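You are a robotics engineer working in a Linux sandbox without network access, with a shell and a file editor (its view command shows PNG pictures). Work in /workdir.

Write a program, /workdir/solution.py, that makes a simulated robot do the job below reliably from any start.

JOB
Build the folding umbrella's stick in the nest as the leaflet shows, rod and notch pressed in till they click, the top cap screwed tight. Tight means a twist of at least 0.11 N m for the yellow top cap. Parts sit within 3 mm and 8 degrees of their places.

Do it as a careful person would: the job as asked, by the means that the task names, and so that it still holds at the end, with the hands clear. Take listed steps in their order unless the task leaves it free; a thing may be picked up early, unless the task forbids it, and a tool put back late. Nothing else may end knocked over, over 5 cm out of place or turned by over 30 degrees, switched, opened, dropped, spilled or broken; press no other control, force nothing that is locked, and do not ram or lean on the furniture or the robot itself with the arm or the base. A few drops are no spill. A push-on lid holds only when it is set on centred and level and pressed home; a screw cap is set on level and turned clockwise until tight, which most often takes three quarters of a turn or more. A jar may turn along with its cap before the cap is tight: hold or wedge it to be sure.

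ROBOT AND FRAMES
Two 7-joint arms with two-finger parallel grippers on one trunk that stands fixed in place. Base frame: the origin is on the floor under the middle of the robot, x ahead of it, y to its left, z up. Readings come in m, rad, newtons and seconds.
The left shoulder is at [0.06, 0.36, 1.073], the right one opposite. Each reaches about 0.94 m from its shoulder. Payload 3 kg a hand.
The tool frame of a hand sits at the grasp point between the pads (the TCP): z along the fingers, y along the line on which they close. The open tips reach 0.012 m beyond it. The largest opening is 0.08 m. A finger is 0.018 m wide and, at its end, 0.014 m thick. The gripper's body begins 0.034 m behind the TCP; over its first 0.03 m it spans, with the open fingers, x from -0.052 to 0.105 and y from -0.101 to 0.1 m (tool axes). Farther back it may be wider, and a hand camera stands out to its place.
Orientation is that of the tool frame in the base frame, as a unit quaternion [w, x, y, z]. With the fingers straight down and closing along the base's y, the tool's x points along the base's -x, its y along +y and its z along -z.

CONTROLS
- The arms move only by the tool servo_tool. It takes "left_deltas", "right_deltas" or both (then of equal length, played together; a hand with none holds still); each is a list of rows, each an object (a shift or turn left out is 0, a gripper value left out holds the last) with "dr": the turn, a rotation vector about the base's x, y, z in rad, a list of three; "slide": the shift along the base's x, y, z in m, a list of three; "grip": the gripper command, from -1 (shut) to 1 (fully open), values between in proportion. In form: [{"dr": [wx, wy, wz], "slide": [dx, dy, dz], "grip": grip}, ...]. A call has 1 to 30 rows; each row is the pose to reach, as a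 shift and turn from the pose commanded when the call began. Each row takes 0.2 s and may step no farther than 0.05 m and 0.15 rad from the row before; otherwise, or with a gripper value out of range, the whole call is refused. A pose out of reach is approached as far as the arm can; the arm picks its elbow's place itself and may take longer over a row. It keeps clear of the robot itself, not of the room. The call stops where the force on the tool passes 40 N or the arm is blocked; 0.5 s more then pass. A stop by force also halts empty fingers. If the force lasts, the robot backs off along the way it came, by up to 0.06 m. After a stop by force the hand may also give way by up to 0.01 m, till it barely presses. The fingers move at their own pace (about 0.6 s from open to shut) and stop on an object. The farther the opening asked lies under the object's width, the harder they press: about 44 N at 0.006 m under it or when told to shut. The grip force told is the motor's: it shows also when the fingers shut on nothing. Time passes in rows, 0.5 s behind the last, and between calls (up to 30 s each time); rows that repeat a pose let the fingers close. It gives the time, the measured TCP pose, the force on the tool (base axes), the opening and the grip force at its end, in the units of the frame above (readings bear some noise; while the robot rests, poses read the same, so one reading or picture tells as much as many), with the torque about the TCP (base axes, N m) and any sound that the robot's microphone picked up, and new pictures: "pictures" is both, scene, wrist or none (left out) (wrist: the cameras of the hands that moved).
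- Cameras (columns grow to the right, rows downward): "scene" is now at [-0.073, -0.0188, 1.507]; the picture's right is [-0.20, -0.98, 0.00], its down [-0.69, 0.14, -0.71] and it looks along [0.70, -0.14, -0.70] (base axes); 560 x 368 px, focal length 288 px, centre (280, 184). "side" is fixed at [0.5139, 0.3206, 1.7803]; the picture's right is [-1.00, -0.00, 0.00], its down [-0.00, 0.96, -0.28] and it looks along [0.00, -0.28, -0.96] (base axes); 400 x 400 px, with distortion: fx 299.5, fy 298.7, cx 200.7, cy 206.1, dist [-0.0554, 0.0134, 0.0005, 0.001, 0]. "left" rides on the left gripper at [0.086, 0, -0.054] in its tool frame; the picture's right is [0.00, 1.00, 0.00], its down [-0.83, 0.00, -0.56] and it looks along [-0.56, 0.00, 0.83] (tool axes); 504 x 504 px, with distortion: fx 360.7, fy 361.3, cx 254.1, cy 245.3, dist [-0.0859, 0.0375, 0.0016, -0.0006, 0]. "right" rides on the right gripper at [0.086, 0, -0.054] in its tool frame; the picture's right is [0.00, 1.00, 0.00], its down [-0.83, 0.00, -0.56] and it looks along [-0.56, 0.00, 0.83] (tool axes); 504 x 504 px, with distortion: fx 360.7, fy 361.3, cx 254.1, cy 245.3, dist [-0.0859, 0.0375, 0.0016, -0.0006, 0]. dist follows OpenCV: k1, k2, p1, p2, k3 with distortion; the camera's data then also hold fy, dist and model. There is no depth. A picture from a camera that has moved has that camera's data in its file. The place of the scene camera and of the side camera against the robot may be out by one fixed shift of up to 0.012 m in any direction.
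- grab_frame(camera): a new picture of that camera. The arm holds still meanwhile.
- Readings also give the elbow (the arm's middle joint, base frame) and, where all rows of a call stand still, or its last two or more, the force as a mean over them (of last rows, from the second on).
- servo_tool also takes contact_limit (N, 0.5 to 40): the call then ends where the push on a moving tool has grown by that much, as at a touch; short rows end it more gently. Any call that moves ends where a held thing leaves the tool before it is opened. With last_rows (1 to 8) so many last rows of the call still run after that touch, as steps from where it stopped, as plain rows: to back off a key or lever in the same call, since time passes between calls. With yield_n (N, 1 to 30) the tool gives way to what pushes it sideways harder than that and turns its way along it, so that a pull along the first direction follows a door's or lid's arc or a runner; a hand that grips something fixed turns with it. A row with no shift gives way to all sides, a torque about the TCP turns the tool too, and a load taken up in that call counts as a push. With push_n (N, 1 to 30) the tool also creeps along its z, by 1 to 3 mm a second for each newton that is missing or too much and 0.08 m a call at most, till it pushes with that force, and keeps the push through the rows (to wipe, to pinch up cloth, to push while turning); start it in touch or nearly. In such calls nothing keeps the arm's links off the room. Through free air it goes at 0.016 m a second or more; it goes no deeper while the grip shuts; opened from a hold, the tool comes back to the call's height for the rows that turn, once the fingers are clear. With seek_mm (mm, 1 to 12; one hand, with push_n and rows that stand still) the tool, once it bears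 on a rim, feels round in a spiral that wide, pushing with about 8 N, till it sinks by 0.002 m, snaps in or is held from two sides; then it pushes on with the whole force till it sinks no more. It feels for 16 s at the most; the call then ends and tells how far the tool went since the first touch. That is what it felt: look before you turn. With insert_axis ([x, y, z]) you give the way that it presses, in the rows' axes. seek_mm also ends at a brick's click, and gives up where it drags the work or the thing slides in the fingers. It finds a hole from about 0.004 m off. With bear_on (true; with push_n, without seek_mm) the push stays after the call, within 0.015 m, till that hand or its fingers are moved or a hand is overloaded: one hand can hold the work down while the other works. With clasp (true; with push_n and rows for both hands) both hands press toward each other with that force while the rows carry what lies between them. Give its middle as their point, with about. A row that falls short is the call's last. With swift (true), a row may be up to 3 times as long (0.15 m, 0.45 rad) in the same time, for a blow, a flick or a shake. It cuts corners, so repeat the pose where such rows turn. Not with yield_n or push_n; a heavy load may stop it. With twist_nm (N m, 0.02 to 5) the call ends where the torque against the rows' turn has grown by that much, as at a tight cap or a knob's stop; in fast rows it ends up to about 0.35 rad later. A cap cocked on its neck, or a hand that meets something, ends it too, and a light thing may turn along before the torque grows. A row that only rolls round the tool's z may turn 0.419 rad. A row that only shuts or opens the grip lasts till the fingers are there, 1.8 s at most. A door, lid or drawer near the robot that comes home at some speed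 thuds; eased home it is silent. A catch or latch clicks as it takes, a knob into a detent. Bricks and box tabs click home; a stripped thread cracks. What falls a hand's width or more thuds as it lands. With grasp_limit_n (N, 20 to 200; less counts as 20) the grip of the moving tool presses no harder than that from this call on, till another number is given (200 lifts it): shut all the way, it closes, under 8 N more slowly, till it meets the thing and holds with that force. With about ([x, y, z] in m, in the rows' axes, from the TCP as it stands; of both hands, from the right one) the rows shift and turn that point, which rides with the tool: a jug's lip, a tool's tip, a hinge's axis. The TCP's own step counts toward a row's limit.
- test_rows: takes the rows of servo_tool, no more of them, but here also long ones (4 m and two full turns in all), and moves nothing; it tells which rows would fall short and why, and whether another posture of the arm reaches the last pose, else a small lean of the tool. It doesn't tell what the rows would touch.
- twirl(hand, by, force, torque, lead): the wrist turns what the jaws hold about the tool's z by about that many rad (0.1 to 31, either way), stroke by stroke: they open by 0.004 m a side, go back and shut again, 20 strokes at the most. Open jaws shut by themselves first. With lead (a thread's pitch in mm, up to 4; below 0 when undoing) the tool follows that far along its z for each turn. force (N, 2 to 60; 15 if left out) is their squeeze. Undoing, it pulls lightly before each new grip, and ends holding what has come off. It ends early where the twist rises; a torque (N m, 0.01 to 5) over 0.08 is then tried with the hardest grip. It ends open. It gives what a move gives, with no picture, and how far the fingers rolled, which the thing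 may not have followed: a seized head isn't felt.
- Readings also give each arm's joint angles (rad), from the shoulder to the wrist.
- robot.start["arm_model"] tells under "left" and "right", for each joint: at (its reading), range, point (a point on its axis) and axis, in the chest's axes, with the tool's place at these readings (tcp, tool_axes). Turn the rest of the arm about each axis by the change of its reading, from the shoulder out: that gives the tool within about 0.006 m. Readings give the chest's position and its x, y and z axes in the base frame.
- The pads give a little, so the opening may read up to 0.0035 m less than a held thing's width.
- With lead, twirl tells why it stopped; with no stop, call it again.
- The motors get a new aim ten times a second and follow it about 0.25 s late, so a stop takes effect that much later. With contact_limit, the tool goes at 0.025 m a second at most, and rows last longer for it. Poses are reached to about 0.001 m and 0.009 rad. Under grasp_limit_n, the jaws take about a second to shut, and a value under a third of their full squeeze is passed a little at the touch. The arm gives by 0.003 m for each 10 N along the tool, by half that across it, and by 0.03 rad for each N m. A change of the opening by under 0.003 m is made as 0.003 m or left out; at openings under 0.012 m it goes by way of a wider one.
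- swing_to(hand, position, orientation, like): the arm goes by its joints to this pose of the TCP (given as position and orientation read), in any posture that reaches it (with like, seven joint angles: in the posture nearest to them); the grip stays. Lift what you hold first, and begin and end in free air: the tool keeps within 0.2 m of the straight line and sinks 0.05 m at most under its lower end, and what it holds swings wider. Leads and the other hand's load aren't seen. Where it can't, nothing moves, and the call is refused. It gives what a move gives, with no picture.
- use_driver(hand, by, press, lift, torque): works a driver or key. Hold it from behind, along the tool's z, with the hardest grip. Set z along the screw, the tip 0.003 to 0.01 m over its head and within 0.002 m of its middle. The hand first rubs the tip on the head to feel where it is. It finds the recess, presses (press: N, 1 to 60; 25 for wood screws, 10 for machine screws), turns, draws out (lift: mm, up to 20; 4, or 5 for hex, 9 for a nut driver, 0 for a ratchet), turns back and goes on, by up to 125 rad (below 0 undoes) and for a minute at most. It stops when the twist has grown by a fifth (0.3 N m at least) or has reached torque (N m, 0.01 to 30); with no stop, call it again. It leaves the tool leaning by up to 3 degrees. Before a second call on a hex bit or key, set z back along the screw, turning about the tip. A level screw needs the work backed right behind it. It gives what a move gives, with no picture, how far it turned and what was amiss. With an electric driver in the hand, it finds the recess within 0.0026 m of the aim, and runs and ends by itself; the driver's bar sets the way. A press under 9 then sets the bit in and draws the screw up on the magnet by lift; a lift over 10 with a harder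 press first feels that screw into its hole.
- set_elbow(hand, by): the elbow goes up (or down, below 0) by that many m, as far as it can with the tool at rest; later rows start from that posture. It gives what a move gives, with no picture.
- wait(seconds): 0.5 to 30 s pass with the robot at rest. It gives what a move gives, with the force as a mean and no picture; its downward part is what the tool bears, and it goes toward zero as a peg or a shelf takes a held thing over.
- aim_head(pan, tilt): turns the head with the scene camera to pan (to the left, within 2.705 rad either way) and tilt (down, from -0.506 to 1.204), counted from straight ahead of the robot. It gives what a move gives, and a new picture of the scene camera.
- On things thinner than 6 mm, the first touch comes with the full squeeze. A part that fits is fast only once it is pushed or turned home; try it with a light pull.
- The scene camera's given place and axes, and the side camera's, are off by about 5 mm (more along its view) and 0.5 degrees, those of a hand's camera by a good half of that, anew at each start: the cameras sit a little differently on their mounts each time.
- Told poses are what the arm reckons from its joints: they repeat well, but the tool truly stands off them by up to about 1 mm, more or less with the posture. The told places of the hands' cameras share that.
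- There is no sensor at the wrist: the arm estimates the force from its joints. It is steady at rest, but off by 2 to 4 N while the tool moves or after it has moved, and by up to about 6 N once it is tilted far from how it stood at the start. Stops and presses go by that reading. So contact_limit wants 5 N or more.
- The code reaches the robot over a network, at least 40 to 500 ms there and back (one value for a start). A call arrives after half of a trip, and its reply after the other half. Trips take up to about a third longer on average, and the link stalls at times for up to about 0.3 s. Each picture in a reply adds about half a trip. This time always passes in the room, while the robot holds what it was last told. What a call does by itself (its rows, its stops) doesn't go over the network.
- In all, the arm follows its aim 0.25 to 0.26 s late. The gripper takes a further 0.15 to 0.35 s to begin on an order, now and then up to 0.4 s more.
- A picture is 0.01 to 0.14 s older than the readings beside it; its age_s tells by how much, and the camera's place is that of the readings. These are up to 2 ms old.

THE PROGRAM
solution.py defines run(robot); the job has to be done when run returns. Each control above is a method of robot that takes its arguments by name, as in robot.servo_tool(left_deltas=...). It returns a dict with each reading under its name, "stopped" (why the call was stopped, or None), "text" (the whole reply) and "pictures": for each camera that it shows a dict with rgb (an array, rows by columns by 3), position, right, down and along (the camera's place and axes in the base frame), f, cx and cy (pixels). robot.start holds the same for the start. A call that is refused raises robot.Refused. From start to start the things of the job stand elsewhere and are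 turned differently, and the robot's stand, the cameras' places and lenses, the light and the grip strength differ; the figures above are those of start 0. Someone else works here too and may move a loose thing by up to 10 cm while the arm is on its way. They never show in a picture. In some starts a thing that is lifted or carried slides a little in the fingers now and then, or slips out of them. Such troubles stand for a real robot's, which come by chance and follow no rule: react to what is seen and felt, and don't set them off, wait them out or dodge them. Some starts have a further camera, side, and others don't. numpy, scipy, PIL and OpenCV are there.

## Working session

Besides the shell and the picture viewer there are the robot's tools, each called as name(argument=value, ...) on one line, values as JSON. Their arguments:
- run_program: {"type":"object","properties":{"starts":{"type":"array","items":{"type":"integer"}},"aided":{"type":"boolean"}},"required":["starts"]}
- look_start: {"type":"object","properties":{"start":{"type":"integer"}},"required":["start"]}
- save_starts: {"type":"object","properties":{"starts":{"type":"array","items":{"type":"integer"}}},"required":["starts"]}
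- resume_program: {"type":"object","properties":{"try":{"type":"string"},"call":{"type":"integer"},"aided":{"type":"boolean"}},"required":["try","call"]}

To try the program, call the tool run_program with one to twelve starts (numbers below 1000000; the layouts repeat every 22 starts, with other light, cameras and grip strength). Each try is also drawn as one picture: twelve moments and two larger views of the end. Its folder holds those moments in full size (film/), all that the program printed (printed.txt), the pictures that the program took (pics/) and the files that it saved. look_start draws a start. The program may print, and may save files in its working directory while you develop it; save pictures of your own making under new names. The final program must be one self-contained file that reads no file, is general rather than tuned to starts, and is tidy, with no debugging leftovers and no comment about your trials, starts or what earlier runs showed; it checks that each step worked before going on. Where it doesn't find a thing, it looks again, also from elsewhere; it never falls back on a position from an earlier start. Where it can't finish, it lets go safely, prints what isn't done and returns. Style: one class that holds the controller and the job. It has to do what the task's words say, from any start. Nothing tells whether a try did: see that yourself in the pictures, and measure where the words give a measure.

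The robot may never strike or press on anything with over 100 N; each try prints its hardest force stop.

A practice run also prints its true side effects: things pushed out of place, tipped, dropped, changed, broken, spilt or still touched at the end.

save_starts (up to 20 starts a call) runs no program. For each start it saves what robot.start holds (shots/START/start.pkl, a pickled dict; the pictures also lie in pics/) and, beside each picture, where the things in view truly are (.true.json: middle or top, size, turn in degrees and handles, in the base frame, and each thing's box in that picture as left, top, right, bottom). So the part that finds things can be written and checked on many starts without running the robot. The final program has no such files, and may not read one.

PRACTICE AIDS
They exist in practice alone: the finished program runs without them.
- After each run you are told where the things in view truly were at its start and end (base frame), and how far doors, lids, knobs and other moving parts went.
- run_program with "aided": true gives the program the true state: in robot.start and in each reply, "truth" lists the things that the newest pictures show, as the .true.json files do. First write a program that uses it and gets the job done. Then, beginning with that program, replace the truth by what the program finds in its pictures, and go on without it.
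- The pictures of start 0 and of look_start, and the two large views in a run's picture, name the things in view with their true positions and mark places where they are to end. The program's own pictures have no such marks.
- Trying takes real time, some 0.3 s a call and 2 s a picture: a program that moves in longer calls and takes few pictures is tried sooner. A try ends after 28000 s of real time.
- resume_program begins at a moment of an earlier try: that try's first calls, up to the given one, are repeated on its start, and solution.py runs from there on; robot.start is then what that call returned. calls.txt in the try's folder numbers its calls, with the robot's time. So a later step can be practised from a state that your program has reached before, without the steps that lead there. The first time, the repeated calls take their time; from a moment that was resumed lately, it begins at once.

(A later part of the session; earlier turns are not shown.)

```bash
cd /workdir && cat src/40_see.py src/50_find.py
```

```text
    # ---------------------------------------------------------------- seeing

    def photograph(self, *hands):
        """New views from these hands' cameras."""
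        still = {hand + "_deltas": [{"slide": [0.0, 0.0, 0.0]}] for hand in hands}
        pictures = self.call("servo_tool", pictures="wrist", **still)["pictures"]
        return [self.view(hand, pictures.get(hand) or self.robot.grab_frame(camera=hand)["pictures"][hand])
                for hand in hands]

    def view(self, hand, picture):
        """A picture with its camera's pose, its gradients and the hands that may hide things in it."""
        arm, (p, R) = self.arms[hand], self.pose(hand)
        smooth = cv2.GaussianBlur(np.asarray(picture["rgb"], np.float32), (0, 0), 0.7)
        slopes = [cv2.Sobel(smooth, -1, dx, 1 - dx) / 8 for dx in (1, 0)]
        return Record(hand=hand, posture=self.joints(hand),
                      p=p + R @ (arm.eye + arm.eye_error), R=R @ arm.eye_axes, offset=np.zeros(2),
                      focal=np.array([picture["f"], picture.get("fy", picture["f"])]),
                      centre=np.array([picture["cx"], picture["cy"]]), lens=picture.get("dist", np.zeros(5)),
                      size=np.array(smooth.shape[1::-1]), rgb=smooth, slopes=slopes, masks={},
                      grain=2.0 * np.median(np.linalg.norm(slopes[0], axis=2)) + 1.5,
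                      hands=[(*self.pose(h), self.opening(h)) for h in OTHER])

    @staticmethod
    def project(view, points):
        """Pixels of points; far outside the picture for those behind or beside the camera."""
        local = (points - view.p) @ view.R
        xy = np.clip(local[..., :2] / np.maximum(local[..., 2:], 1e-3), -1.2, 1.2)
        x, y = xy[..., 0], xy[..., 1]
        k1, k2, p1, p2, k3 = view.lens
        rr = x * x + y * y
        radial = 1 + rr * (k1 + rr * (k2 + rr * k3))
        bent = np.stack([x * radial + 2 * p1 * x * y + p2 * (rr + 2 * x * x),
                         y * radial + p1 * (rr + 2 * y * y) + 2 * p2 * x * y], -1)
        return np.where(local[..., 2:] > 0.01, bent * view.focal + view.centre + view.offset, -1e3)

    @staticmethod
    def rays(view, pixels):
        """The lines of sight of rows of pixels."""
        plain = ((pixels - view.centre - view.offset) / view.focal)[:, None]
        xy = cv2.undistortPoints(plain, np.eye(3), np.array(view.lens, float))[:, 0]
        return np.column_stack([xy, np.ones(len(xy))]) @ view.R.T

    @staticmethod
    def sample(image, pixels):
        """The image's values at rows of pixels."""
        flat = np.asarray(pixels, np.float32).reshape(-1, 2)
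        padded = np.resize(flat, (len(flat) // 512 + 1, 512, 2))
        values = cv2.remap(image, padded, None, cv2.INTER_LINEAR, borderMode=cv2.BORDER_REPLICATE)
        return values.reshape(-1, *image.shape[2:])[:len(flat)].reshape(*pixels.shape[:-1], *image.shape[2:])

    def visible(self, view, points, things=(), hands=True):
        """Which points lie in the picture, with no hand and none of the things in front."""
        pixels = self.project(view, points)
        seen = np.all((pixels > 2) & (pixels < view.size - 3), 1)
        sights = unit(points - view.p)
        for thing in things:
            middle = on_axis(thing, 0.5) - view.p
            if middle @ middle - np.max(sights @ middle) ** 2 > (thing.shape.height / 2 + thing.shape.radius) ** 2:
                continue
            start, way = (points - thing.p) @ thing.R, (view.p - points) @ thing.R + 1e-9
            nearest = -np.sum(start[:, :2] * way[:, :2], 1) / np.sum(way[:, :2] ** 2, 1)
            for r0, z0, r1, z1 in thing.shape.bands:
                a, b = (z0 + 0.05 * MM - start[:, 2]) / way[:, 2], (z1 - 0.05 * MM - start[:, 2]) / way[:, 2]
                enter, leave = np.maximum(np.minimum(a, b), 0), np.minimum(np.maximum(a, b), 1)
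                passing = start + way * np.minimum(np.maximum(nearest, enter), leave)[:, None]
                radius = np.interp(passing[:, 2], [z0, z1], [r0, r1])
                seen &= (leave <= enter) | (np.hypot(passing[:, 0], passing[:, 1]) > radius - 0.05 * MM)
        for p, R, opening in view.hands if hands else ():
            boxes, eye = hand_boxes(opening), (view.p - p) @ R
            low, high = boxes[:, 0:6:2] - [MM, 0, MM] - eye, boxes[:, 1:6:2] + [MM, 0, MM] - eye
            apart = np.any((low > 0.02) | (high < -0.02), 1)
            way = ((points - view.p) @ R + 1e-9).T[:, None]
            a, b = low[apart].T[:, :, None] / way, high[apart].T[:, :, None] / way
            seen &= np.all(np.minimum(np.maximum(a, b).min(0), 1) < np.maximum(np.minimum(a, b).max(0), 0), 0)
        return seen

    def outline(self, view, thing, others=()):
        """The body's edges as the view should show them: points, pixels, normals and weights."""
        eye = (view.p - thing.p) @ thing.R
        marks = [thing.shape.marks]
        for r0, z0, r1, z1 in thing.shape.bands:
            graze = (r0 + (eye[2] - z0) * (r1 - r0) / (z1 - z0)) / max(np.hypot(*eye[:2]), 1e-6)
            if z1 - z0 > 2 * MM and abs(graze) < 1:
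                for side in bearing(np.arctan2(eye[1], eye[0]) + np.arccos(graze) * np.array([1, -1])):
                    marks.append(line_marks(np.array([r0 * side + z0 * Z, r1 * side + z1 * Z]), 1.5 * MM))
        marks = np.vstack(marks)
        points, steps = marks[:, :3] @ thing.R.T + thing.p, marks[:, 3:] @ thing.R.T
        seen = self.visible(view, points, [thing, *others], thing.name != "pads")
        points, steps = points[seen], steps[seen]
        pixels = self.project(view, points)
        along = self.project(view, points + steps / 2) - self.project(view, points - steps / 2) + 1e-9
        weight = np.minimum(np.linalg.norm(along, axis=1) / 3, 1)
        return points, pixels, unit(along) @ [[0, 1], [-1, 0]], weight

    def edges_near(self, view, pixels, normals, reach):
        """The strongest few edges across each point's normal: their distances and strengths."""
        steps = np.arange(-np.ceil(reach), np.ceil(reach) + 0.1, 0.5)
        places = pixels[:, None] + steps[:, None] * normals[:, None]
        dx, dy = (self.sample(slope, places) for slope in view.slopes)
        nx, ny = normals[:, None, :1], normals[:, None, 1:]
        across, along = np.sum((dx * nx + dy * ny) ** 2, 2), np.sum((dy * nx - dx * ny) ** 2, 2)
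        before, here, after = across[:, :-2], across[:, 1:-1], across[:, 2:]
        strength = here / (here + 4 * along[:, 1:-1] + view.grain ** 2) * ((here > before) & (here >= after))
        distance = steps[1:-1] + 0.25 * (before - after) / np.minimum(before - 2 * here + after, -1e-9)
        best = np.argsort(-strength, 1)[:, :int(3 + reach // 4)]
        strength = np.take_along_axis(strength, best, 1)
        return np.where(strength > 0, np.take_along_axis(distance, best, 1), 0), strength

    def fit(self, thing, views, ways, slack=0.0, others=(), zoom=0.0):
        """Lays a body's outline over the edges in the views.

        The pose may be off in the given ways, and each picture by about slack pixels and by the
        share zoom in scale. The result also tells the share of the outline that lies on edges
        (support) and each picture's offset.
        """
        views = [Record(**vars(view)) for view in views]
        size = len(ways) + 3 * len(views)
        total = np.zeros(size)
        for widths in ([2.5, 1.8, 1.2], [1.4, 1.0, 0.8], [0.9, 0.8, 0.8]):
            rough, middle = widths[0] > 2, on_axis(thing, 0.5)
            slope, found, strength, weight = self.edge_terms(thing, views, ways, slack, zoom, others, rough)
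            tries = self.likely_steps(slope, found, strength, weight) if rough else np.zeros((1, size))
            for width in np.repeat(widths, 2):
                miss = (tries @ slope.T)[:, :, None] - found
                pull = strength * np.exp(-0.5 * (miss / width) ** 2)
                worth = np.log1p(pull.max(2) / 0.15) @ weight - 2 * np.sum((total + tries) ** 2, 1)
                share = pull * (weight / (pull.sum(2) + 0.15))[:, :, None]
                normal = (slope.T * share.sum(2)[:, None]) @ slope + np.eye(size)
                tries = rotated(np.linalg.inv(normal), np.sum(share * found, 2) @ slope - total)
            best = np.argmax(worth)
            total += tries[best]
            change = tries[best, :len(ways)] @ ways
            spin = turn(change[3:])
            thing = body(thing.name, middle + change[:3] + spin @ (thing.p - middle), R=spin @ thing.R)
            for view, step in zip(views, tries[best, len(ways):].reshape(-1, 3)):
                view.offset, view.p = view.offset + slack * step[:2], view.p + zoom * step[2] * (middle - view.p)
        thing.support = pull[best].max(1) @ weight / (weight.sum() + 5)
        thing.offsets = [view.offset for view in views]
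        return thing

    def edge_terms(self, thing, views, ways, slack, zoom, others, wide):
        """For all outline points: how each unknown moves it along its normal, and the edges near it."""
        terms, middle = [], on_axis(thing, 0.5)
        for k, view in enumerate(views):
            points, pixels, normals, weight = self.outline(view, thing, others)
            moves = ways[:, None, :3] + np.cross(ways[:, None, 3:], points - middle)
            slope = np.zeros((len(points), len(ways) + 3 * len(views)))
            slope[:, :len(ways)] = np.sum((self.project(view, points + 0.01 * moves) - pixels) * normals, 2).T * 100
            outward = np.sum((pixels - self.project(view, middle)) * normals, 1)
            slope[:, len(ways) + 3 * k:len(ways) + 3 * k + 3] = np.column_stack([slack * normals, zoom * outward])
            terms.append((view, pixels, normals, slope, weight / max(1, weight.sum() / 60)))
        slope = np.vstack([term[3] for term in terms])
        reach = np.clip(2.5 * np.linalg.norm(slope, axis=1).max(initial=0) + 3, 5, 45) if wide else 5
        edges = [self.edges_near(view, pixels, normals, reach) for view, pixels, normals, _, _ in terms]
        found, strength = (np.vstack(column) for column in zip(*edges))
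        return slope, found, strength, np.concatenate([term[4] for term in terms])

    def likely_steps(self, slope, found, strength, weight):
        """A few changes of the unknowns that bring much of the outline near to edges."""
        some = np.arange(0, len(slope), 1 + len(slope) // 250)
        scale = np.arange(-60.0, 61.0)
        tries = self.random.normal(size=(3000, slope.shape[1])) * self.random.uniform(0.3, 1.3, (3000, 1))
        for width, keep in ((3.0, 40), (2.0, 10)):
            near = strength[some, :, None] * np.exp(-0.5 * ((scale - found[some, :, None]) / width) ** 2)
            table = np.log1p(near.max(1) / 0.15) * weight[some, None] * len(slope) / max(len(some), 1)
            moved = np.clip(np.rint(tries @ slope[some].T), -60, 60).astype(int) + 60
            worth = table[np.arange(len(some)), moved].sum(1) - 2 * np.sum(tries ** 2, 1)
            best = tries[np.argsort(-worth)[:keep]]
            jitter = np.minimum(2.5 / (np.abs(slope).max(0, initial=0) + 1e-9), 0.5)
            tries = np.repeat(best, 50, 0) + jitter * self.random.normal(size=(50 * keep, slope.shape[1]))
        return np.vstack([np.zeros(slope.shape[1]), best])

    def calibrate(self, hand, views):
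        """Finds how the camera sits on its mount from where it shows the open pads."""
        errors = []
        for view in views:
            p, R, _ = view.hands[list(OTHER).index(hand)]
            pads = self.fit(body("pads", p, R=R), [view], freedom(R.T * 3.5 * MM))
            errors.append((pads.support, (p - pads.p) @ R))
        good = [error for support, error in errors if support > max(errors, key=lambda e: e[0])[0] - 0.1]
        self.arms[hand].eye_error = self.arms[hand].eye_error + np.median(good, 0)
        for view in views:
            view.p = view.p + view.hands[list(OTHER).index(hand)][1] @ np.median(good, 0)

    # ---------------------------------------------------------------- colours

    @staticmethod
    def tints(view):
        """Redness, blueness and lightness of each pixel, on a log scale."""
        red, green, blue = np.log(view.rgb + 4).transpose(2, 0, 1)
        return np.dstack([red - green, blue - green, (red + green + blue) / 3])

    def learn_wood(self, hand, views):
        """Takes the commonest warm colour in these views for the bench's wood."""
        tints = np.vstack([self.tints(view)[::4, ::4].reshape(-1, 3) for view in views])
        wood = np.median(tints[tints[:, 0] - tints[:, 1] > 0.35], 0)
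        self.arms[hand].wood = np.median(tints[np.abs(tints - wood)[:, :2].max(1) < 0.1], 0)

    def mask(self, view, colour):
        """Where the view has that colour; "new" is what isn't wood and wasn't there at the first look."""
        if colour == "new" and colour not in view.masks:
            view.masks[colour] = (1 - self.mask(view, "wood")) * self.changes(view)
        elif colour not in view.masks:
            tints = self.tints(view) - self.arms[view.hand].wood
            view.masks[colour] = cv2.inRange(tints, *zip(*COLOURS[colour])).astype(np.float32) / 255
        return view.masks[colour]

    def changes(self, view):
        """Where the view differs from the first one from the same place; all over if there is none."""
        for first in self.first_views:
            if np.linalg.norm(first.p - view.p) < 5 * MM and np.linalg.norm(turn_between(first.R, view.R)) < 0.02:
                before, now, near = self.tints(first), self.tints(view), np.ones((5, 5))
                now -= np.median(now - before, (0, 1))
                beyond = np.maximum(now - cv2.dilate(before, near), cv2.erode(before, near) - now)
                return np.any(beyond > [0.05, 0.06, 0.2], 2)
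        return True

    def unhidden(self, view):
        """Where no hand is in the way of the view."""
        if "unhidden" not in view.masks:
            rows, columns = grid(*[np.arange(2.5, size, 6) for size in view.size[::-1]])
            rays = self.rays(view, np.column_stack([columns, rows]))
            reach = (view.p[2] - self.bench) / np.maximum(-rays[:, 2:], 0.3)
            seen = self.visible(view, view.p + reach * rays).reshape(len(set(rows)), -1)
            view.masks["unhidden"] = cv2.resize(seen.astype(np.float32), tuple(view.size))
        return view.masks["unhidden"]

    def colour_share(self, views, colour, points, doubt=0.5):
        """For each point, the share of the views showing it that have the colour there."""
        hits = count = 0.0
        for view in views:
            pixels = self.project(view, points)
            both = self.sample(np.dstack([self.mask(view, colour), self.unhidden(view)]), pixels)
            seen = (both[..., 1] > 0.9) & np.all((pixels > 0) & (pixels < view.size - 1), -1)
            hits, count = hits + both[..., 0] * seen, count + seen
        return hits / (count + doubt + 1e-9)

    def colour_map(self, views, colour, height, step, doubt=0.5):
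        """A level grid over the work area, and the colour's share at its points."""
        points = np.stack(np.meshgrid(*[np.arange(low, high, step) for low, high in WORK_AREA], [height],
                                      indexing="ij"), -1)[:, :, 0]
        return points, self.colour_share(views, colour, points, doubt).astype(np.float32)

    def blobs(self, views, name):
        """Places where the views agree on a patch of the part's colour and size, the best first."""
        part, step, found = PARTS[name], 0.003, []
        inner, outer = part.core / step, part.span / step
        distance = np.hypot(*np.meshgrid(*[np.arange(-int(outer + 3), int(outer + 3) + 1)] * 2))
        disc, ring = distance <= inner, (distance > outer) & (distance < outer + 3)
        for height in min(part.core, SHAPES[name].height) + np.array([0.0, 0.012, 0.024]):
            points, share = self.colour_map(views, part.colour, self.bench + height, step)
            score = cv2.filter2D(share, -1, disc / disc.sum() - ring / ring.sum())
            peaks = (score == cv2.dilate(score, np.ones((9, 9)))) & (score > 0.2)
            found += zip(score[peaks], points[peaks])
        best = []
        for score, point in sorted(found, key=lambda entry: -entry[0]):
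            if all(np.linalg.norm(point - other) > 0.025 for _, other in best):
                best.append((score, point))
        return best

    def streaks(self, views, name):
        """Rough poses in which a long part would explain what is new in the views, the best first."""
        length, radius = SHAPES[name].height, PARTS[name].width / 2
        maps = [self.colour_map(views, "new", self.bench + radius + rise, 0.004) for rise in (0.0, 0.012, 0.024)]
        seeds = np.vstack([points[share > 0.4] for points, share in maps])
        if not len(seeds):
            return []
        slopes = self.random.choice([0.0, 0.0, 0.15, np.pi / 2], 8000)
        axes = bearing(self.random.uniform(0, 2 * np.pi, len(slopes)), slopes)
        middles = self.random.choice(seeds, len(slopes)) + np.outer(slopes > 1, length / 2 * Z)
        along = np.append(np.linspace(-0.45, 0.45, 10) * length, [-length / 2 - 8 * MM, length / 2 + 8 * MM])
        for spread in (6 * MM, 3 * MM, 2 * MM, 1 * MM, 0.0):
            line = middles[:, None] + along[:, None] * axes[:, None]
            aside = (radius + 6 * MM) * unit(np.cross(axes, Z + 0.01 * X))[:, None]
            on, left, right = (self.colour_share(views, "new", line + side * aside) for side in (0, 1, -1))
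            score = on[:, :-2].mean(1) - 0.15 * on[:, -2:].sum(1) - 0.4 * (left + right).mean(1)
            score -= 10 * np.abs(line[:, :-2, 2].min(1) - self.bench - radius - 6 * MM).clip(8 * MM) - 0.08
            best = np.repeat(np.argsort(-score)[:80], 25)
            jitter = spread * self.random.normal(size=(2, len(best), 3))
            middles, axes, score = middles[best] + jitter[0], unit(axes[best] + 2 * jitter[1] / length), score[best]
        found = []
        for value, middle, axis in zip(score[::25], middles[::25], axes[::25]):
            if value > 0.15 and all(np.linalg.norm(middle - on_axis(other, 0.5)) > 0.04 for other in found):
                found.append(body(name, middle - length / 2 * axis, axis))
        return found

    # ---------------------------------------------------------------- finding things

    def grazing_planes(self, view, name, centre):
        """Planes through the camera that touch the part's patch of colour: normals and offsets."""
        part, ahead = PARTS[name], unit(centre - view.p)
        scale = view.focal[0] / ((centre - view.p) @ view.R[:, 2])
        patch = cv2.morphologyEx(self.mask(view, part.colour), cv2.MORPH_CLOSE, np.ones((3, 3)))
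        patch = cv2.morphologyEx(patch, cv2.MORPH_OPEN, np.ones((2, 2))) * (self.unhidden(view) > 0.5)
        rows, columns = np.nonzero(patch)
        labels = cv2.connectedComponents(patch.astype(np.uint8))[1][rows, columns]
        pixels = np.column_stack([columns, rows]) - 0.5
        away = np.linalg.norm(pixels - self.project(view, centre), axis=1) / scale
        pixels = pixels[np.isin(labels, labels[away < 1.2 * part.core]) & (away < 1.25 * part.span)]
        if len(pixels) < (part.core * scale) ** 2:
            return np.zeros((0, 4))
        rays = self.rays(view, pixels)
        sideways = bearing(np.arange(24) * np.pi / 12) @ axes_along(ahead).T
        normals = unit(sideways - np.outer((sideways @ rays.T / (rays @ ahead)).max(1), ahead))
        return np.column_stack([normals, normals @ view.p - 0.3 / scale])

    def poses_within(self, name, planes, centre, count):
        """Distinct poses in which the part would touch the planes: upright, inverted and the closest."""
        form, normals = SHAPES[name], planes[:, :3]
        index = np.arange(800)
        axes = bearing(index * np.pi * (3 - np.sqrt(5)), np.arcsin(1 - 2 * index / index[-1]))
        radii, heights = form.bands.reshape(-1, 2).T
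        along = (axes @ normals.T)[:, :, None]
        reach = ((heights - form.height / 2) * along + radii * np.sqrt(1 - along ** 2)).max(2)
        wanted, middles = planes[:, 3] - reach - normals @ centre, np.zeros((len(axes), 3))
        for width in np.geomspace(4 * MM, 0.8 * MM, 6):
            weight = 1 / (1 + ((middles @ normals.T - wanted) / width) ** 2)
            normal = (normals.T * weight[:, None]) @ normals + 0.02 * np.eye(3)
            middles = rotated(np.linalg.inv(normal), (weight * wanted) @ normals)
        poses = []
        for k in [0, -1, *np.argsort(-weight.sum(1))]:
            if len(poses) < count and all(axes[k] @ other.R[:, 2] < np.cos(0.4) for other in poses):
                poses.append(body(name, centre + middles[k] - axes[k] * form.height / 2, axes[k]))
        return poses

    def end_darkness(self, views, thing):
        """How much darker the middle of the top is than the face round it, less the same for the foot."""
        evidence = 0.0
        for share, sign in ((1, 1), (0, -1)):
            ring = bearing(np.arange(12) * np.pi / 6) @ thing.R.T
            points = on_axis(thing, share) + np.vstack([2 * MM * ring, 0.5 * thing.shape.radius * ring])
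            contrasts = []
            for view in views:
                facing = sign * unit(view.p - points[0]) @ thing.R[:, 2]
                if facing > 0.3 and self.visible(view, points).all():
                    light = np.log(self.sample(view.rgb, self.project(view, points)).sum(1) + 12)
                    contrasts.append(np.median(light[12:]) - np.median(light[:12]))
            evidence += sign * (np.mean(contrasts) - 0.2) if contrasts else 0.0
        return evidence

    def recognise(self, guess, views, count=10):
        """The pose of the part near the guess which best explains the views, if any does."""
        name, centre, poses, doubt = guess.name, on_axis(guess, 0.5), [guess], (2.5 * MM, 2.5 * MM, 6 * MM, 0.05)
        if PARTS[name].colour:
            planes = [self.grazing_planes(view, name, centre) for view in views]
            views = [view for view, own in zip(views, planes) if len(own)]
            if len(views) < 2:
                return None
            poses, doubt = self.poses_within(name, np.vstack(planes), centre, count), (1.5 * MM,) * 3 + (0.12,)

        def refined(pose):
            ways = freedom((pose.R * doubt[:3]).T, doubt[3] * pose.R.T[:2])
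            pose = self.fit(pose, views, ways, 1.0, self.others(name))
            pose.worth = pose.support + 0.3 * PARTS[name].hole * np.clip(self.end_darkness(views, pose), -0.3, 0.3)
            return pose

        poses = [refined(pose) for pose in poses]
        best = max(poses, key=lambda pose: pose.worth)
        poses += [refined(best), refined(flipped(best))]
        best = max(poses, key=lambda pose: pose.worth)
        rivals = [pose.worth for pose in poses if pose.R[:, 2] @ best.R[:, 2] < 0.95]
        best.lead = 1.0 if name in REVERSIBLE else best.worth - max(rivals)
        if name in REVERSIBLE and best.R[2, 2] < 0:
            vars(best).update(vars(flipped(best)))
        return best

    def find_nest(self, views):
        """The nest, which also gives the height of the bench."""
        distance = 0.005 * np.hypot(*np.meshgrid(*[np.arange(-17, 18)] * 2))
        disc, ring = distance < 0.045, (distance > 0.072) & (distance < 0.085)
        found = []
        for height in np.arange(0.68, 0.81, 0.01):
            points, share = self.colour_map(views, "slate", height, 0.005, 1.0)
            score = cv2.filter2D(share, -1, disc / disc.sum() - ring / ring.sum())
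            found.append((score.max(), points.reshape(-1, 3)[np.argmax(score)]))
        place = max(found, key=lambda entry: entry[0])[1]
        ways = freedom(np.diag([4, 4, 10]) * MM, [0.15 * Z])
        return max((self.fit(body("nest", place, R=turn(yaw * Z)), views, ways, 1.0)
                    for yaw in np.arange(6) * np.pi / 6), key=lambda nest: nest.support)

    def find_board(self, views):
        """The parts board, from the white rosette and the black tube that stand on it."""
        found = []
        for _, rosette in self.blobs(views, "rosette")[:3]:
            axes = turn(np.outer(np.arange(0, 2 * np.pi, 0.03), Z))
            places = rosette * [1, 1, 0] + (self.bench + BOARD_TOP) * Z - axes @ (ON_BOARD["rosette"] * [1, 1, 0])
            tube = (places + axes @ ON_BOARD["black tube"])[:, None] + np.outer(spaced(0.01, 0.1, 0.01), Z)
            best = np.argmax(self.colour_share(views, "black", tube).mean(1))
            found.append(self.fit(body("board", places[best], R=axes[best]), views,
                                  freedom(3 * MM * np.eye(3), [0.04 * Z]), 1.0))
        return max(found, key=lambda board: board.support, default=None)

    def find_leaflet(self, views):
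        """The leaflet's stand, from the corner where it begins to cover the wood."""
        points, wood = self.colour_map(views, "wood", self.bench, 0.005, 0.0)
        pattern = np.zeros((49, 15))
        pattern[6:43, :6], pattern[:4, 8:], pattern[6:43, 8:] = 0.7 / (37 * 6), 0.3 / (4 * 7), -1 / (37 * 7)
        corner = points.reshape(-1, 3)[np.argmax(cv2.filter2D(wood, -1, pattern))]
        leaflet = body("leaflet", corner + 0.21 * Y)
        slides = np.diag([8, 6, 0.5]) * MM
        ways = np.vstack([freedom(slides), np.hstack([np.cross(0.06 * Z, leaflet.p - corner), 0.06 * Z])])
        return self.fit(leaflet, views, ways, 1.0)
```

```bash
cd /workdir && cat src/60_look.py src/70_grasp.py
```

```text
    # ---------------------------------------------------------------- looking round

    def overview(self, stray=0.0):
        """Views of the work area from above, with the cameras up to stray from their usual places."""
        views = []
        for hand, places in OVERVIEW.items():
            self.park(OTHER[hand])
            self.set_fingers(hand, WIDE_OPEN)
            for x, y in places:
                eye = np.array([x, y, 1.14]) + self.random.uniform(-stray, stray, 3) * [1, 1, 0]
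                target = np.array([0.7, 0.85 * eye[1], 0.72])
                if self.aim_camera(hand, eye + np.outer([0, 0.04], Z - X), target, np.array([0.0, 2.0])):
                    views += self.photograph(hand)
        return views

    def overview_again(self):
        """Views from the places of the first ones."""
        views = []
        for first in self.first_views:
            self.park(OTHER[first.hand])
            self.set_fingers(first.hand, WIDE_OPEN)
            self.travel(first.hand, first.posture)
            views += self.photograph(first.hand)
        return views

    def learn_bench(self):
        """Finds the nest, the board, the leaflet, the parts and whatever else stands on the bench."""
        for hand in OTHER:
            self.glide(hand, self.pose(hand)[0] * [1, 1, 0] + (SAFE_HEIGHT + 0.1) * Z, step=0.04)
        for stray in (0.0, 0.05, 0.08):
            self.bench = SAFE_HEIGHT
            views = self.overview(stray)
            for hand in OTHER:
                own = [view for view in views if view.hand == hand]
                self.calibrate(hand, own)
                self.learn_wood(hand, own)
            self.bench = 0.7
            nest = self.find_nest(views)
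            self.bench = nest.p[2] - NEST_TOP
            board = self.find_board(views)
            if nest.support > 0.45 and board and board.support > 0.45:
                break
        else:
            self.bench = SAFE_HEIGHT
            raise Trouble("the nest and the board of parts were not found")
        self.bench = board.p[2] - BOARD_TOP
        nest.p[2] = self.bench + NEST_TOP
        self.bodies = {"nest": nest, "board": board, "leaflet": self.find_leaflet(views)}
        for name, place in ON_BOARD.items():
            self.bodies[name] = body(name, board.p + board.R @ place)
        for name in PARTS:
            found = name not in ON_BOARD and self.candidates(views, name)
            if found:
                self.bodies[name] = found[0]
        self.map_clutter(views)
        self.first_views = views

    def candidates(self, views, name):
        """Rough poses of what may be the part, the likeliest first."""
        if not PARTS[name].colour:
            return [self.settled(self.recognise(guess, views), 8 * MM) for guess in self.streaks(views, name)[:3]]
        others = [thing for key, thing in self.bodies.items() if key != name and key in PARTS]
        blobs = [(score, place) for score, place in self.blobs(views, name)
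                 if all(np.linalg.norm(place - on_axis(thing, 0.5)) > 0.02 for thing in others)]
        found = [(score, self.recognise(body(name, place - SHAPES[name].height / 2 * Z), views, 5))
                 for score, place in blobs[:3] if score > blobs[0][0] - 0.15]
        found = sorted((entry for entry in found if entry[1]), key=lambda entry: -entry[0] - entry[1].support)
        return [self.settled(thing, 8 * MM) for _, thing in found]

    def settled(self, thing, reach):
        """The body put down on the bench or the board, where it seems that near to resting on it."""
        board, cover = self.bodies["board"], cover_of(thing)[:, :3]
        on_board = np.all(np.abs((cover - board.p) @ board.R)[:, :2] < [0.07, 0.12], 1)
        gap = np.min(cover[:, 2] - self.bench - BOARD_TOP * on_board)
        thing.p = thing.p - gap * (abs(gap) < reach) * Z
        return thing

    def map_clutter(self, views):
        """Notes where the bench is bare, and where other things may stand behind the nest."""
        step = 0.008
        ground, wood = self.colour_map(views, "wood", self.bench, step, 0.1)
        inside = cv2.distanceTransform(np.pad(wood > 0.45, 1).astype(np.uint8), cv2.DIST_L2, 5)[1:-1, 1:-1]
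        self.bare_wood = ground[inside * step > 0.04]
        ground = ground[(ground[..., 0] > self.bodies["nest"].p[0] + 0.08) & (wood < 0.3)]
        columns = ground[:, None] + np.outer(np.arange(0.002, 0.13, step), Z)
        solid = np.cumprod(self.colour_share(views, "wood", columns, 0.1) < 0.15, 1).sum(1)
        tops = columns[np.arange(len(columns)), solid - 1][solid > 0]
        for name in self.bodies.keys() & PARTS.keys():
            tops = tops[np.linalg.norm((tops - on_axis(self.bodies[name], 0.5))[:, :2], axis=1) > PARTS[name].span]
        self.clutter = np.vstack([self.clutter[:1], balls(tops, step / 2)])

    def sight_price(self, eyes, target, world):
        """From 0 to 1: how nearly the line from each eye to the target is blocked."""
        way = unit(eyes - target)
        offsets = world[:, :3] - target
        along = np.clip(way @ offsets.T, 0.03, np.linalg.norm(eyes - target, axis=1)[:, None])
        squared = np.sum(offsets ** 2, 1) - 2 * along * (way @ offsets.T) + along ** 2
        return np.clip(1 - (np.sqrt(np.maximum(squared, 0)) - world[:, 3]).min(1) / 0.012, 0, 1)

    def close_up(self, thing, earlier):
        """A view of a part from near by: first toward an end, then from other sides than before."""
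        name, centre = thing.name, on_axis(thing, 0.5)
        azimuth, elevation, distance = grid(np.arange(12) * np.pi / 6, np.radians([40, 52, 64]), [0.18, 0.25])
        ways = bearing(azimuth, elevation)
        eyes = centre + ways * distance[:, None]
        price = 10 * distance + np.abs(elevation - 0.8) + 3 * self.sight_price(eyes, centre, self.world(without=[name]))
        price += 0 if earlier else 2 * np.maximum(0, 0.65 - np.abs(ways @ thing.R[:, 2]))
        for view in earlier:
            price += 4 * np.maximum(0, 1 - angle_between(ways, view.p - centre) / 1.2)
        for hand in sorted(OTHER, key=lambda hand: -SIDE[hand] * centre[1]):
            self.park(OTHER[hand])
            if self.aim_camera(hand, eyes, centre, price):
                return self.photograph(hand)[0]
        raise Trouble(f"no camera gets near the {name}")

    def inspect(self, guess):
        """The exact pose of a part that is thought to lie so, or None where it isn't there."""
        name, views = guess.name, []
        while len(views) < 4:
            views.append(self.close_up(guess, views))
            if PARTS[name].colour and not len(self.grazing_planes(views[-1], name, on_axis(guess, 0.5))):
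                return None
            thing = len(views) > 1 and self.recognise(guess, views)
            if thing and thing.support > 0.33:
                plain = thing.R[2, 2] > 0.98 and thing.lead > 0.1
                if plain or len(views) == 4 or (len(views) == 3 and thing.lead > 0.06):
                    return self.settled(thing, 2.5 * MM)
        return None

    def search(self, name):
        """Places where a part may be: first where it was last seen, then from new looks at the bench."""
        if name in self.bodies:
            yield self.bodies[name]
        for stray in (0.0, 0.06, 0.09):
            self.bodies.pop(name, None)
            views = self.overview(stray) if stray else self.overview_again()
            yield from self.candidates(views, name)

    def locate(self, name):
        """Measures where a part lies."""
        for guess in self.search(name):
            self.bodies[name] = guess
            thing = self.inspect(guess)
            if thing:
                self.bodies[name] = thing
                return
        self.bodies.pop(name, None)
        raise Trouble(f"the {name} was not found")

    # ---------------------------------------------------------------- choosing a grasp

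    @staticmethod
    def grips(name, lean):
        """Poses of the part in the hand with its axis leaning so from the tool's, cheapest first."""
        axis = np.array([np.sin(lean), 0, -np.cos(lean)])
        outward = np.cross(Y, axis) * -np.sign(np.round(axis[0], 3))
        grips = [Record(held=body(name, PAD_MIDDLE + out * outward - height * axis, R=axes_from(axis, Y)),
                        price=0.15 * rank + 80 * out, picks=None, stances={})
                 for rank, height in enumerate(PARTS[name].grips)
                 for out in ((0, 2.5 * MM, 4.5 * MM, 6 * MM) if outward.any() else (0,))]
        return sorted((grip for grip in grips if cover_of(grip.held)[:, 2].min() > -0.03), key=lambda grip: grip.price)

    def hand_poses(self, held, feet, axes, way_out, world):
        """Tool poses that put the held part at those poses, and the price of their narrowness.

        Poses are left out where the hand would touch something there or on its way out.
        """
        R = axes @ held.R.T
        p, way_out = feet - R @ held.p, np.broadcast_to(way_out, (len(R), 3))
        opening = PARTS[held.name].width + SPARE_OPENING
        keep, price, length = R[:, 2, 2] < 0.3, np.zeros(len(R)), np.linalg.norm(way_out[0])
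        for share in (0.0, *spaced(0.007, length, 0.02) / length):
            if keep.any():
                room = self.hand_clearance((p + share * way_out)[keep], R[keep], opening, world)
                price[keep] = np.maximum(price[keep], (1 - room / 0.008) * 1.5 * (share > 0))
                keep[keep] = room > 0
        return Record(p=p[keep], R=R[keep], price=price[keep], way_out=way_out[keep], opening=opening)

    def stances(self, hand, poses, world):
        """The arm's ways to take the tool poses, the cheapest first: its postures there and before."""
        if not len(poses.p):
            return
        there, strain = self.solve(hand, poses.p, poses.R)
        before, early_strain = self.solve(hand, poses.p + poses.way_out, poses.R, there)
        cost = np.maximum(strain, early_strain) + poses.price
        cost += 0.1 * np.linalg.norm((before - self.arms[hand].rest) * JOINT_LEVER, axis=1)
        for k in np.argsort(cost)[:np.isfinite(cost).sum()]:
            if self.clearance(hand, np.array([there[k], before[k]]), poses.opening, world).min() > 0:
                yield Record(cost=cost[k], hand=hand, p=poses.p[k], R=poses.R[k], way_out=poses.way_out[k],
                             opening=poses.opening, there=there[k], before=before[k])

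    def stance(self, hand, poses, world):
        return next(self.stances(hand, poses, world), Record(cost=np.inf))

    def plan(self, name, goals, steepest, step=15):
        """The cheapest way for one hand to take the part and bring it to one of the goals.

        A goal has a price, rows of poses (feet, axes) and the rise from which the hand comes down.
        The part's axis may lean from the tool's by up to steepest degrees, which are tried step by step.
        """
        thing, world = self.bodies[name], self.world(without=[name])
        level = np.cross(Z, thing.R[:, 2]) + 1e-6 * Y
        rolls = axes_from(thing.R[:, 2], level) @ turn(np.outer(np.radians(np.arange(0, 360, step)), Z))
        leans = sorted(np.radians(np.arange(-steepest, steepest + 1, step)), key=abs)
        grips, best = {lean: self.grips(name, lean) for lean in leans}, Record(cost=np.inf)
        for goal, lean in itertools.product(goals, leans):
            price, choice = goal.price + goal.lean_price * (0.3 * bool(lean) + abs(lean)), Record(cost=np.inf)
            for grip in grips[lean]:
                if grip.price >= min(choice.cost, best.cost - price - 0.5):
                    break
                grip.picks = grip.picks or self.hand_poses(grip.held, thing.p, rolls, APPROACH * Z, world)
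                if len(grip.picks.p):
                    puts = self.hand_poses(grip.held, goal.feet, goal.axes, goal.rise * Z, world)
                    cost = grip.price + grip.picks.price.min() + puts.price.min(initial=np.inf)
                    choice = Record(cost=cost, grip=grip, puts=puts) if cost < choice.cost else choice
            for hand in OTHER if price + choice.cost < best.cost - 0.5 else ():
                grip = choice.grip
                pick = grip.stances[hand] = grip.stances.get(hand) or self.stance(hand, grip.picks, world)
                if price + grip.price + pick.cost < best.cost:
                    put = self.stance(hand, choice.puts, world)
                    cost = price + grip.price + pick.cost + put.cost
                    best = Record(cost=cost, hand=hand, held=grip.held, pick=pick, put=put) if cost < best.cost else best
        return best

    def mouth(self, name):
        """The middle of the top of the part that this one goes onto."""
        return on_axis(self.bodies[PARTS[name].onto], 1)

    def stick_goal(self, name):
        foot = self.mouth(name) * [1, 1, 0] + (self.bodies["nest"].p[2] + PARTS[name].let_go) * Z
        return Record(price=0.0, lean_price=1.0, feet=foot, axes=turn(np.outer(np.arange(24) * np.pi / 12, Z)),
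                      rise=self.mouth(name)[2] + APPROACH - foot[2])

    def bench_goals(self, name):
        """Poses on bare wood within reach of both hands, upright or, at a price, on the side."""
        world = self.world(without=[name])
        room = (cdist(self.bare_wood, world[:, :3]) - world[:, 3]).min(1)
        reach = cdist(self.bare_wood[:, :2], [arm.point[0][:2] for arm in self.arms.values()]).max(1)
        cost = 30 * np.maximum(0.06 - room, 0) + 15 * np.maximum(reach - 0.74, 0)
        spots = []
        for k in np.argsort(cost):
            if room[k] > 0.03 and len(spots) < 3 and all(np.linalg.norm(self.bare_wood[k] - spot) > 0.05
                                                         for _, spot in spots):
                spots.append((cost[k], self.bare_wood[k]))
        goals = []
        for tilt, price in ((0, 0), (15, 1), (30, 4), (75, 6), (90, 6), (105, 7), (120, 9)):
            axes = np.vstack([turn(np.outer(np.arange(12) * np.pi / 6, Z)) @ turn(np.radians(side) * Y)
                              for side in {tilt, -tilt}])
            height = MM - (axes[:, 2] @ SHAPES[name].cover[:, :3].T).min(1)
            feet = np.outer(height, Z) - SHAPES[name].height / 2 * axes[:, :, 2] * [1, 1, 0]
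            goals += [Record(price=price + extra, lean_price=0.3, feet=feet + spot, axes=axes, rise=APPROACH)
                      for extra, spot in spots]
        return sorted(goals, key=lambda goal: goal.price)

    def choose_plan(self, name, moves_so_far):
        """A plan that takes the part to the stick or, where that is hard, to a better place first."""
        for step in (15, 5):
            direct = self.plan(name, [self.stick_goal(name)], 105, step)
            direct.to_stick = True
            if direct.cost < 4 + 3 * moves_so_far:
                return direct
            detour = self.plan(name, self.bench_goals(name), 180, step)
            detour.to_stick = False
            if min(direct.cost, detour.cost) < np.inf:
                return direct if direct.cost < detour.cost + 2 else detour
        raise Trouble(f"no hand can get at the {name}")

    def turning_stances(self, hand, world):
        """Ways for a hand to stand over the cap with room for a stroke, the cheapest first."""
        step = np.pi / 12
        R = axes_from(-Z, bearing(np.arange(24) * step))
        p = np.tile(self.bodies["cap"].p + CAP_GRIP * Z, (len(R), 1))
        swept, cost, stances = [self.solve(hand, p, R)[0]], 0.0, []
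        before = self.solve(hand, p + APPROACH * Z, R, swept[0])[0]
        for stroke in np.arange(8) * step:
            q, strain = self.solve(hand, p, R @ turn(stroke * Z), swept[-1])
            room = self.clearance(hand, q, TWIRL_OPENING, world)
            wrist_room = np.where(SIDE[hand] > 0, q[:, 6] - self.arms[hand].low[6], self.arms[hand].high[6] - q[:, 6])
            free = (room > 0) & (wrist_room > 0.5)
            cost = np.maximum(cost, np.where(free, strain + 3 * np.maximum(0, 1 - room / 0.01), np.inf))
            swept.append(q)
            stances += [Record(cost=cost[k] + 1.5 / stroke, hand=hand, p=p[k], R=R[k], way_out=APPROACH * Z,
                               opening=TWIRL_OPENING, stroke=stroke, before=before[k],
                               swept=[q[k] for q in swept[1:]])
                        for k in np.flatnonzero(np.isfinite(cost)) if stroke > step]
        return sorted(stances, key=lambda stance: stance.cost)

    def holding_stances(self, hand, world):
        """Ways for a hand to hold the notch's skirt from the side, camera down, the cheapest first."""
        axes, stances = turn(np.outer(np.arange(48) * np.pi / 24, Z)), []
        for short, pitch in itertools.product((0.0, 4 * MM), (0.0, 0.1, -0.1)):
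            up = turn(pitch * Y) @ -X
            held = body("notch", PAD_MIDDLE + short * Z + SKIRT_GRIP * up, R=axes_from(up, Y))
            poses = self.hand_poses(held, self.bodies["notch"].p, axes, -0.04 * axes @ held.R[2], world)
            poses.price += 250 * short + 8 * abs(pitch)
            stances += itertools.islice(self.stances(hand, poses, world), 8)
        return sorted(stances, key=lambda stance: stance.cost)

    def screw_plan(self):
        """Stances in which one hand turns the cap while the other holds the notch."""
        world, best = self.world(without=("notch", "rosette", "cap")), Record(cost=np.inf)
        for hand in OTHER:
            turners = self.turning_stances(hand, world)
            holders = self.holding_stances(OTHER[hand], world) if turners else []
            for turner in turners:
                useful = [holder for holder in holders if turner.cost + holder.cost < best.cost]
                if useful:
                    taken = np.vstack([self.arm_as_obstacle(hand, q, TWIRL_OPENING) for q in turner.swept])
                    room = self.clearance(OTHER[hand], np.array([one.there for one in useful]), TWIRL_OPENING, taken)
                    if room.max() > 0:
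                        holder = useful[np.argmax(room > 0)]
                        best = Record(cost=turner.cost + holder.cost, turner=turner, holder=holder)
        if np.isinf(best.cost):
            raise Trouble("the hands can't get at the notch and the cap together")
        return best
```

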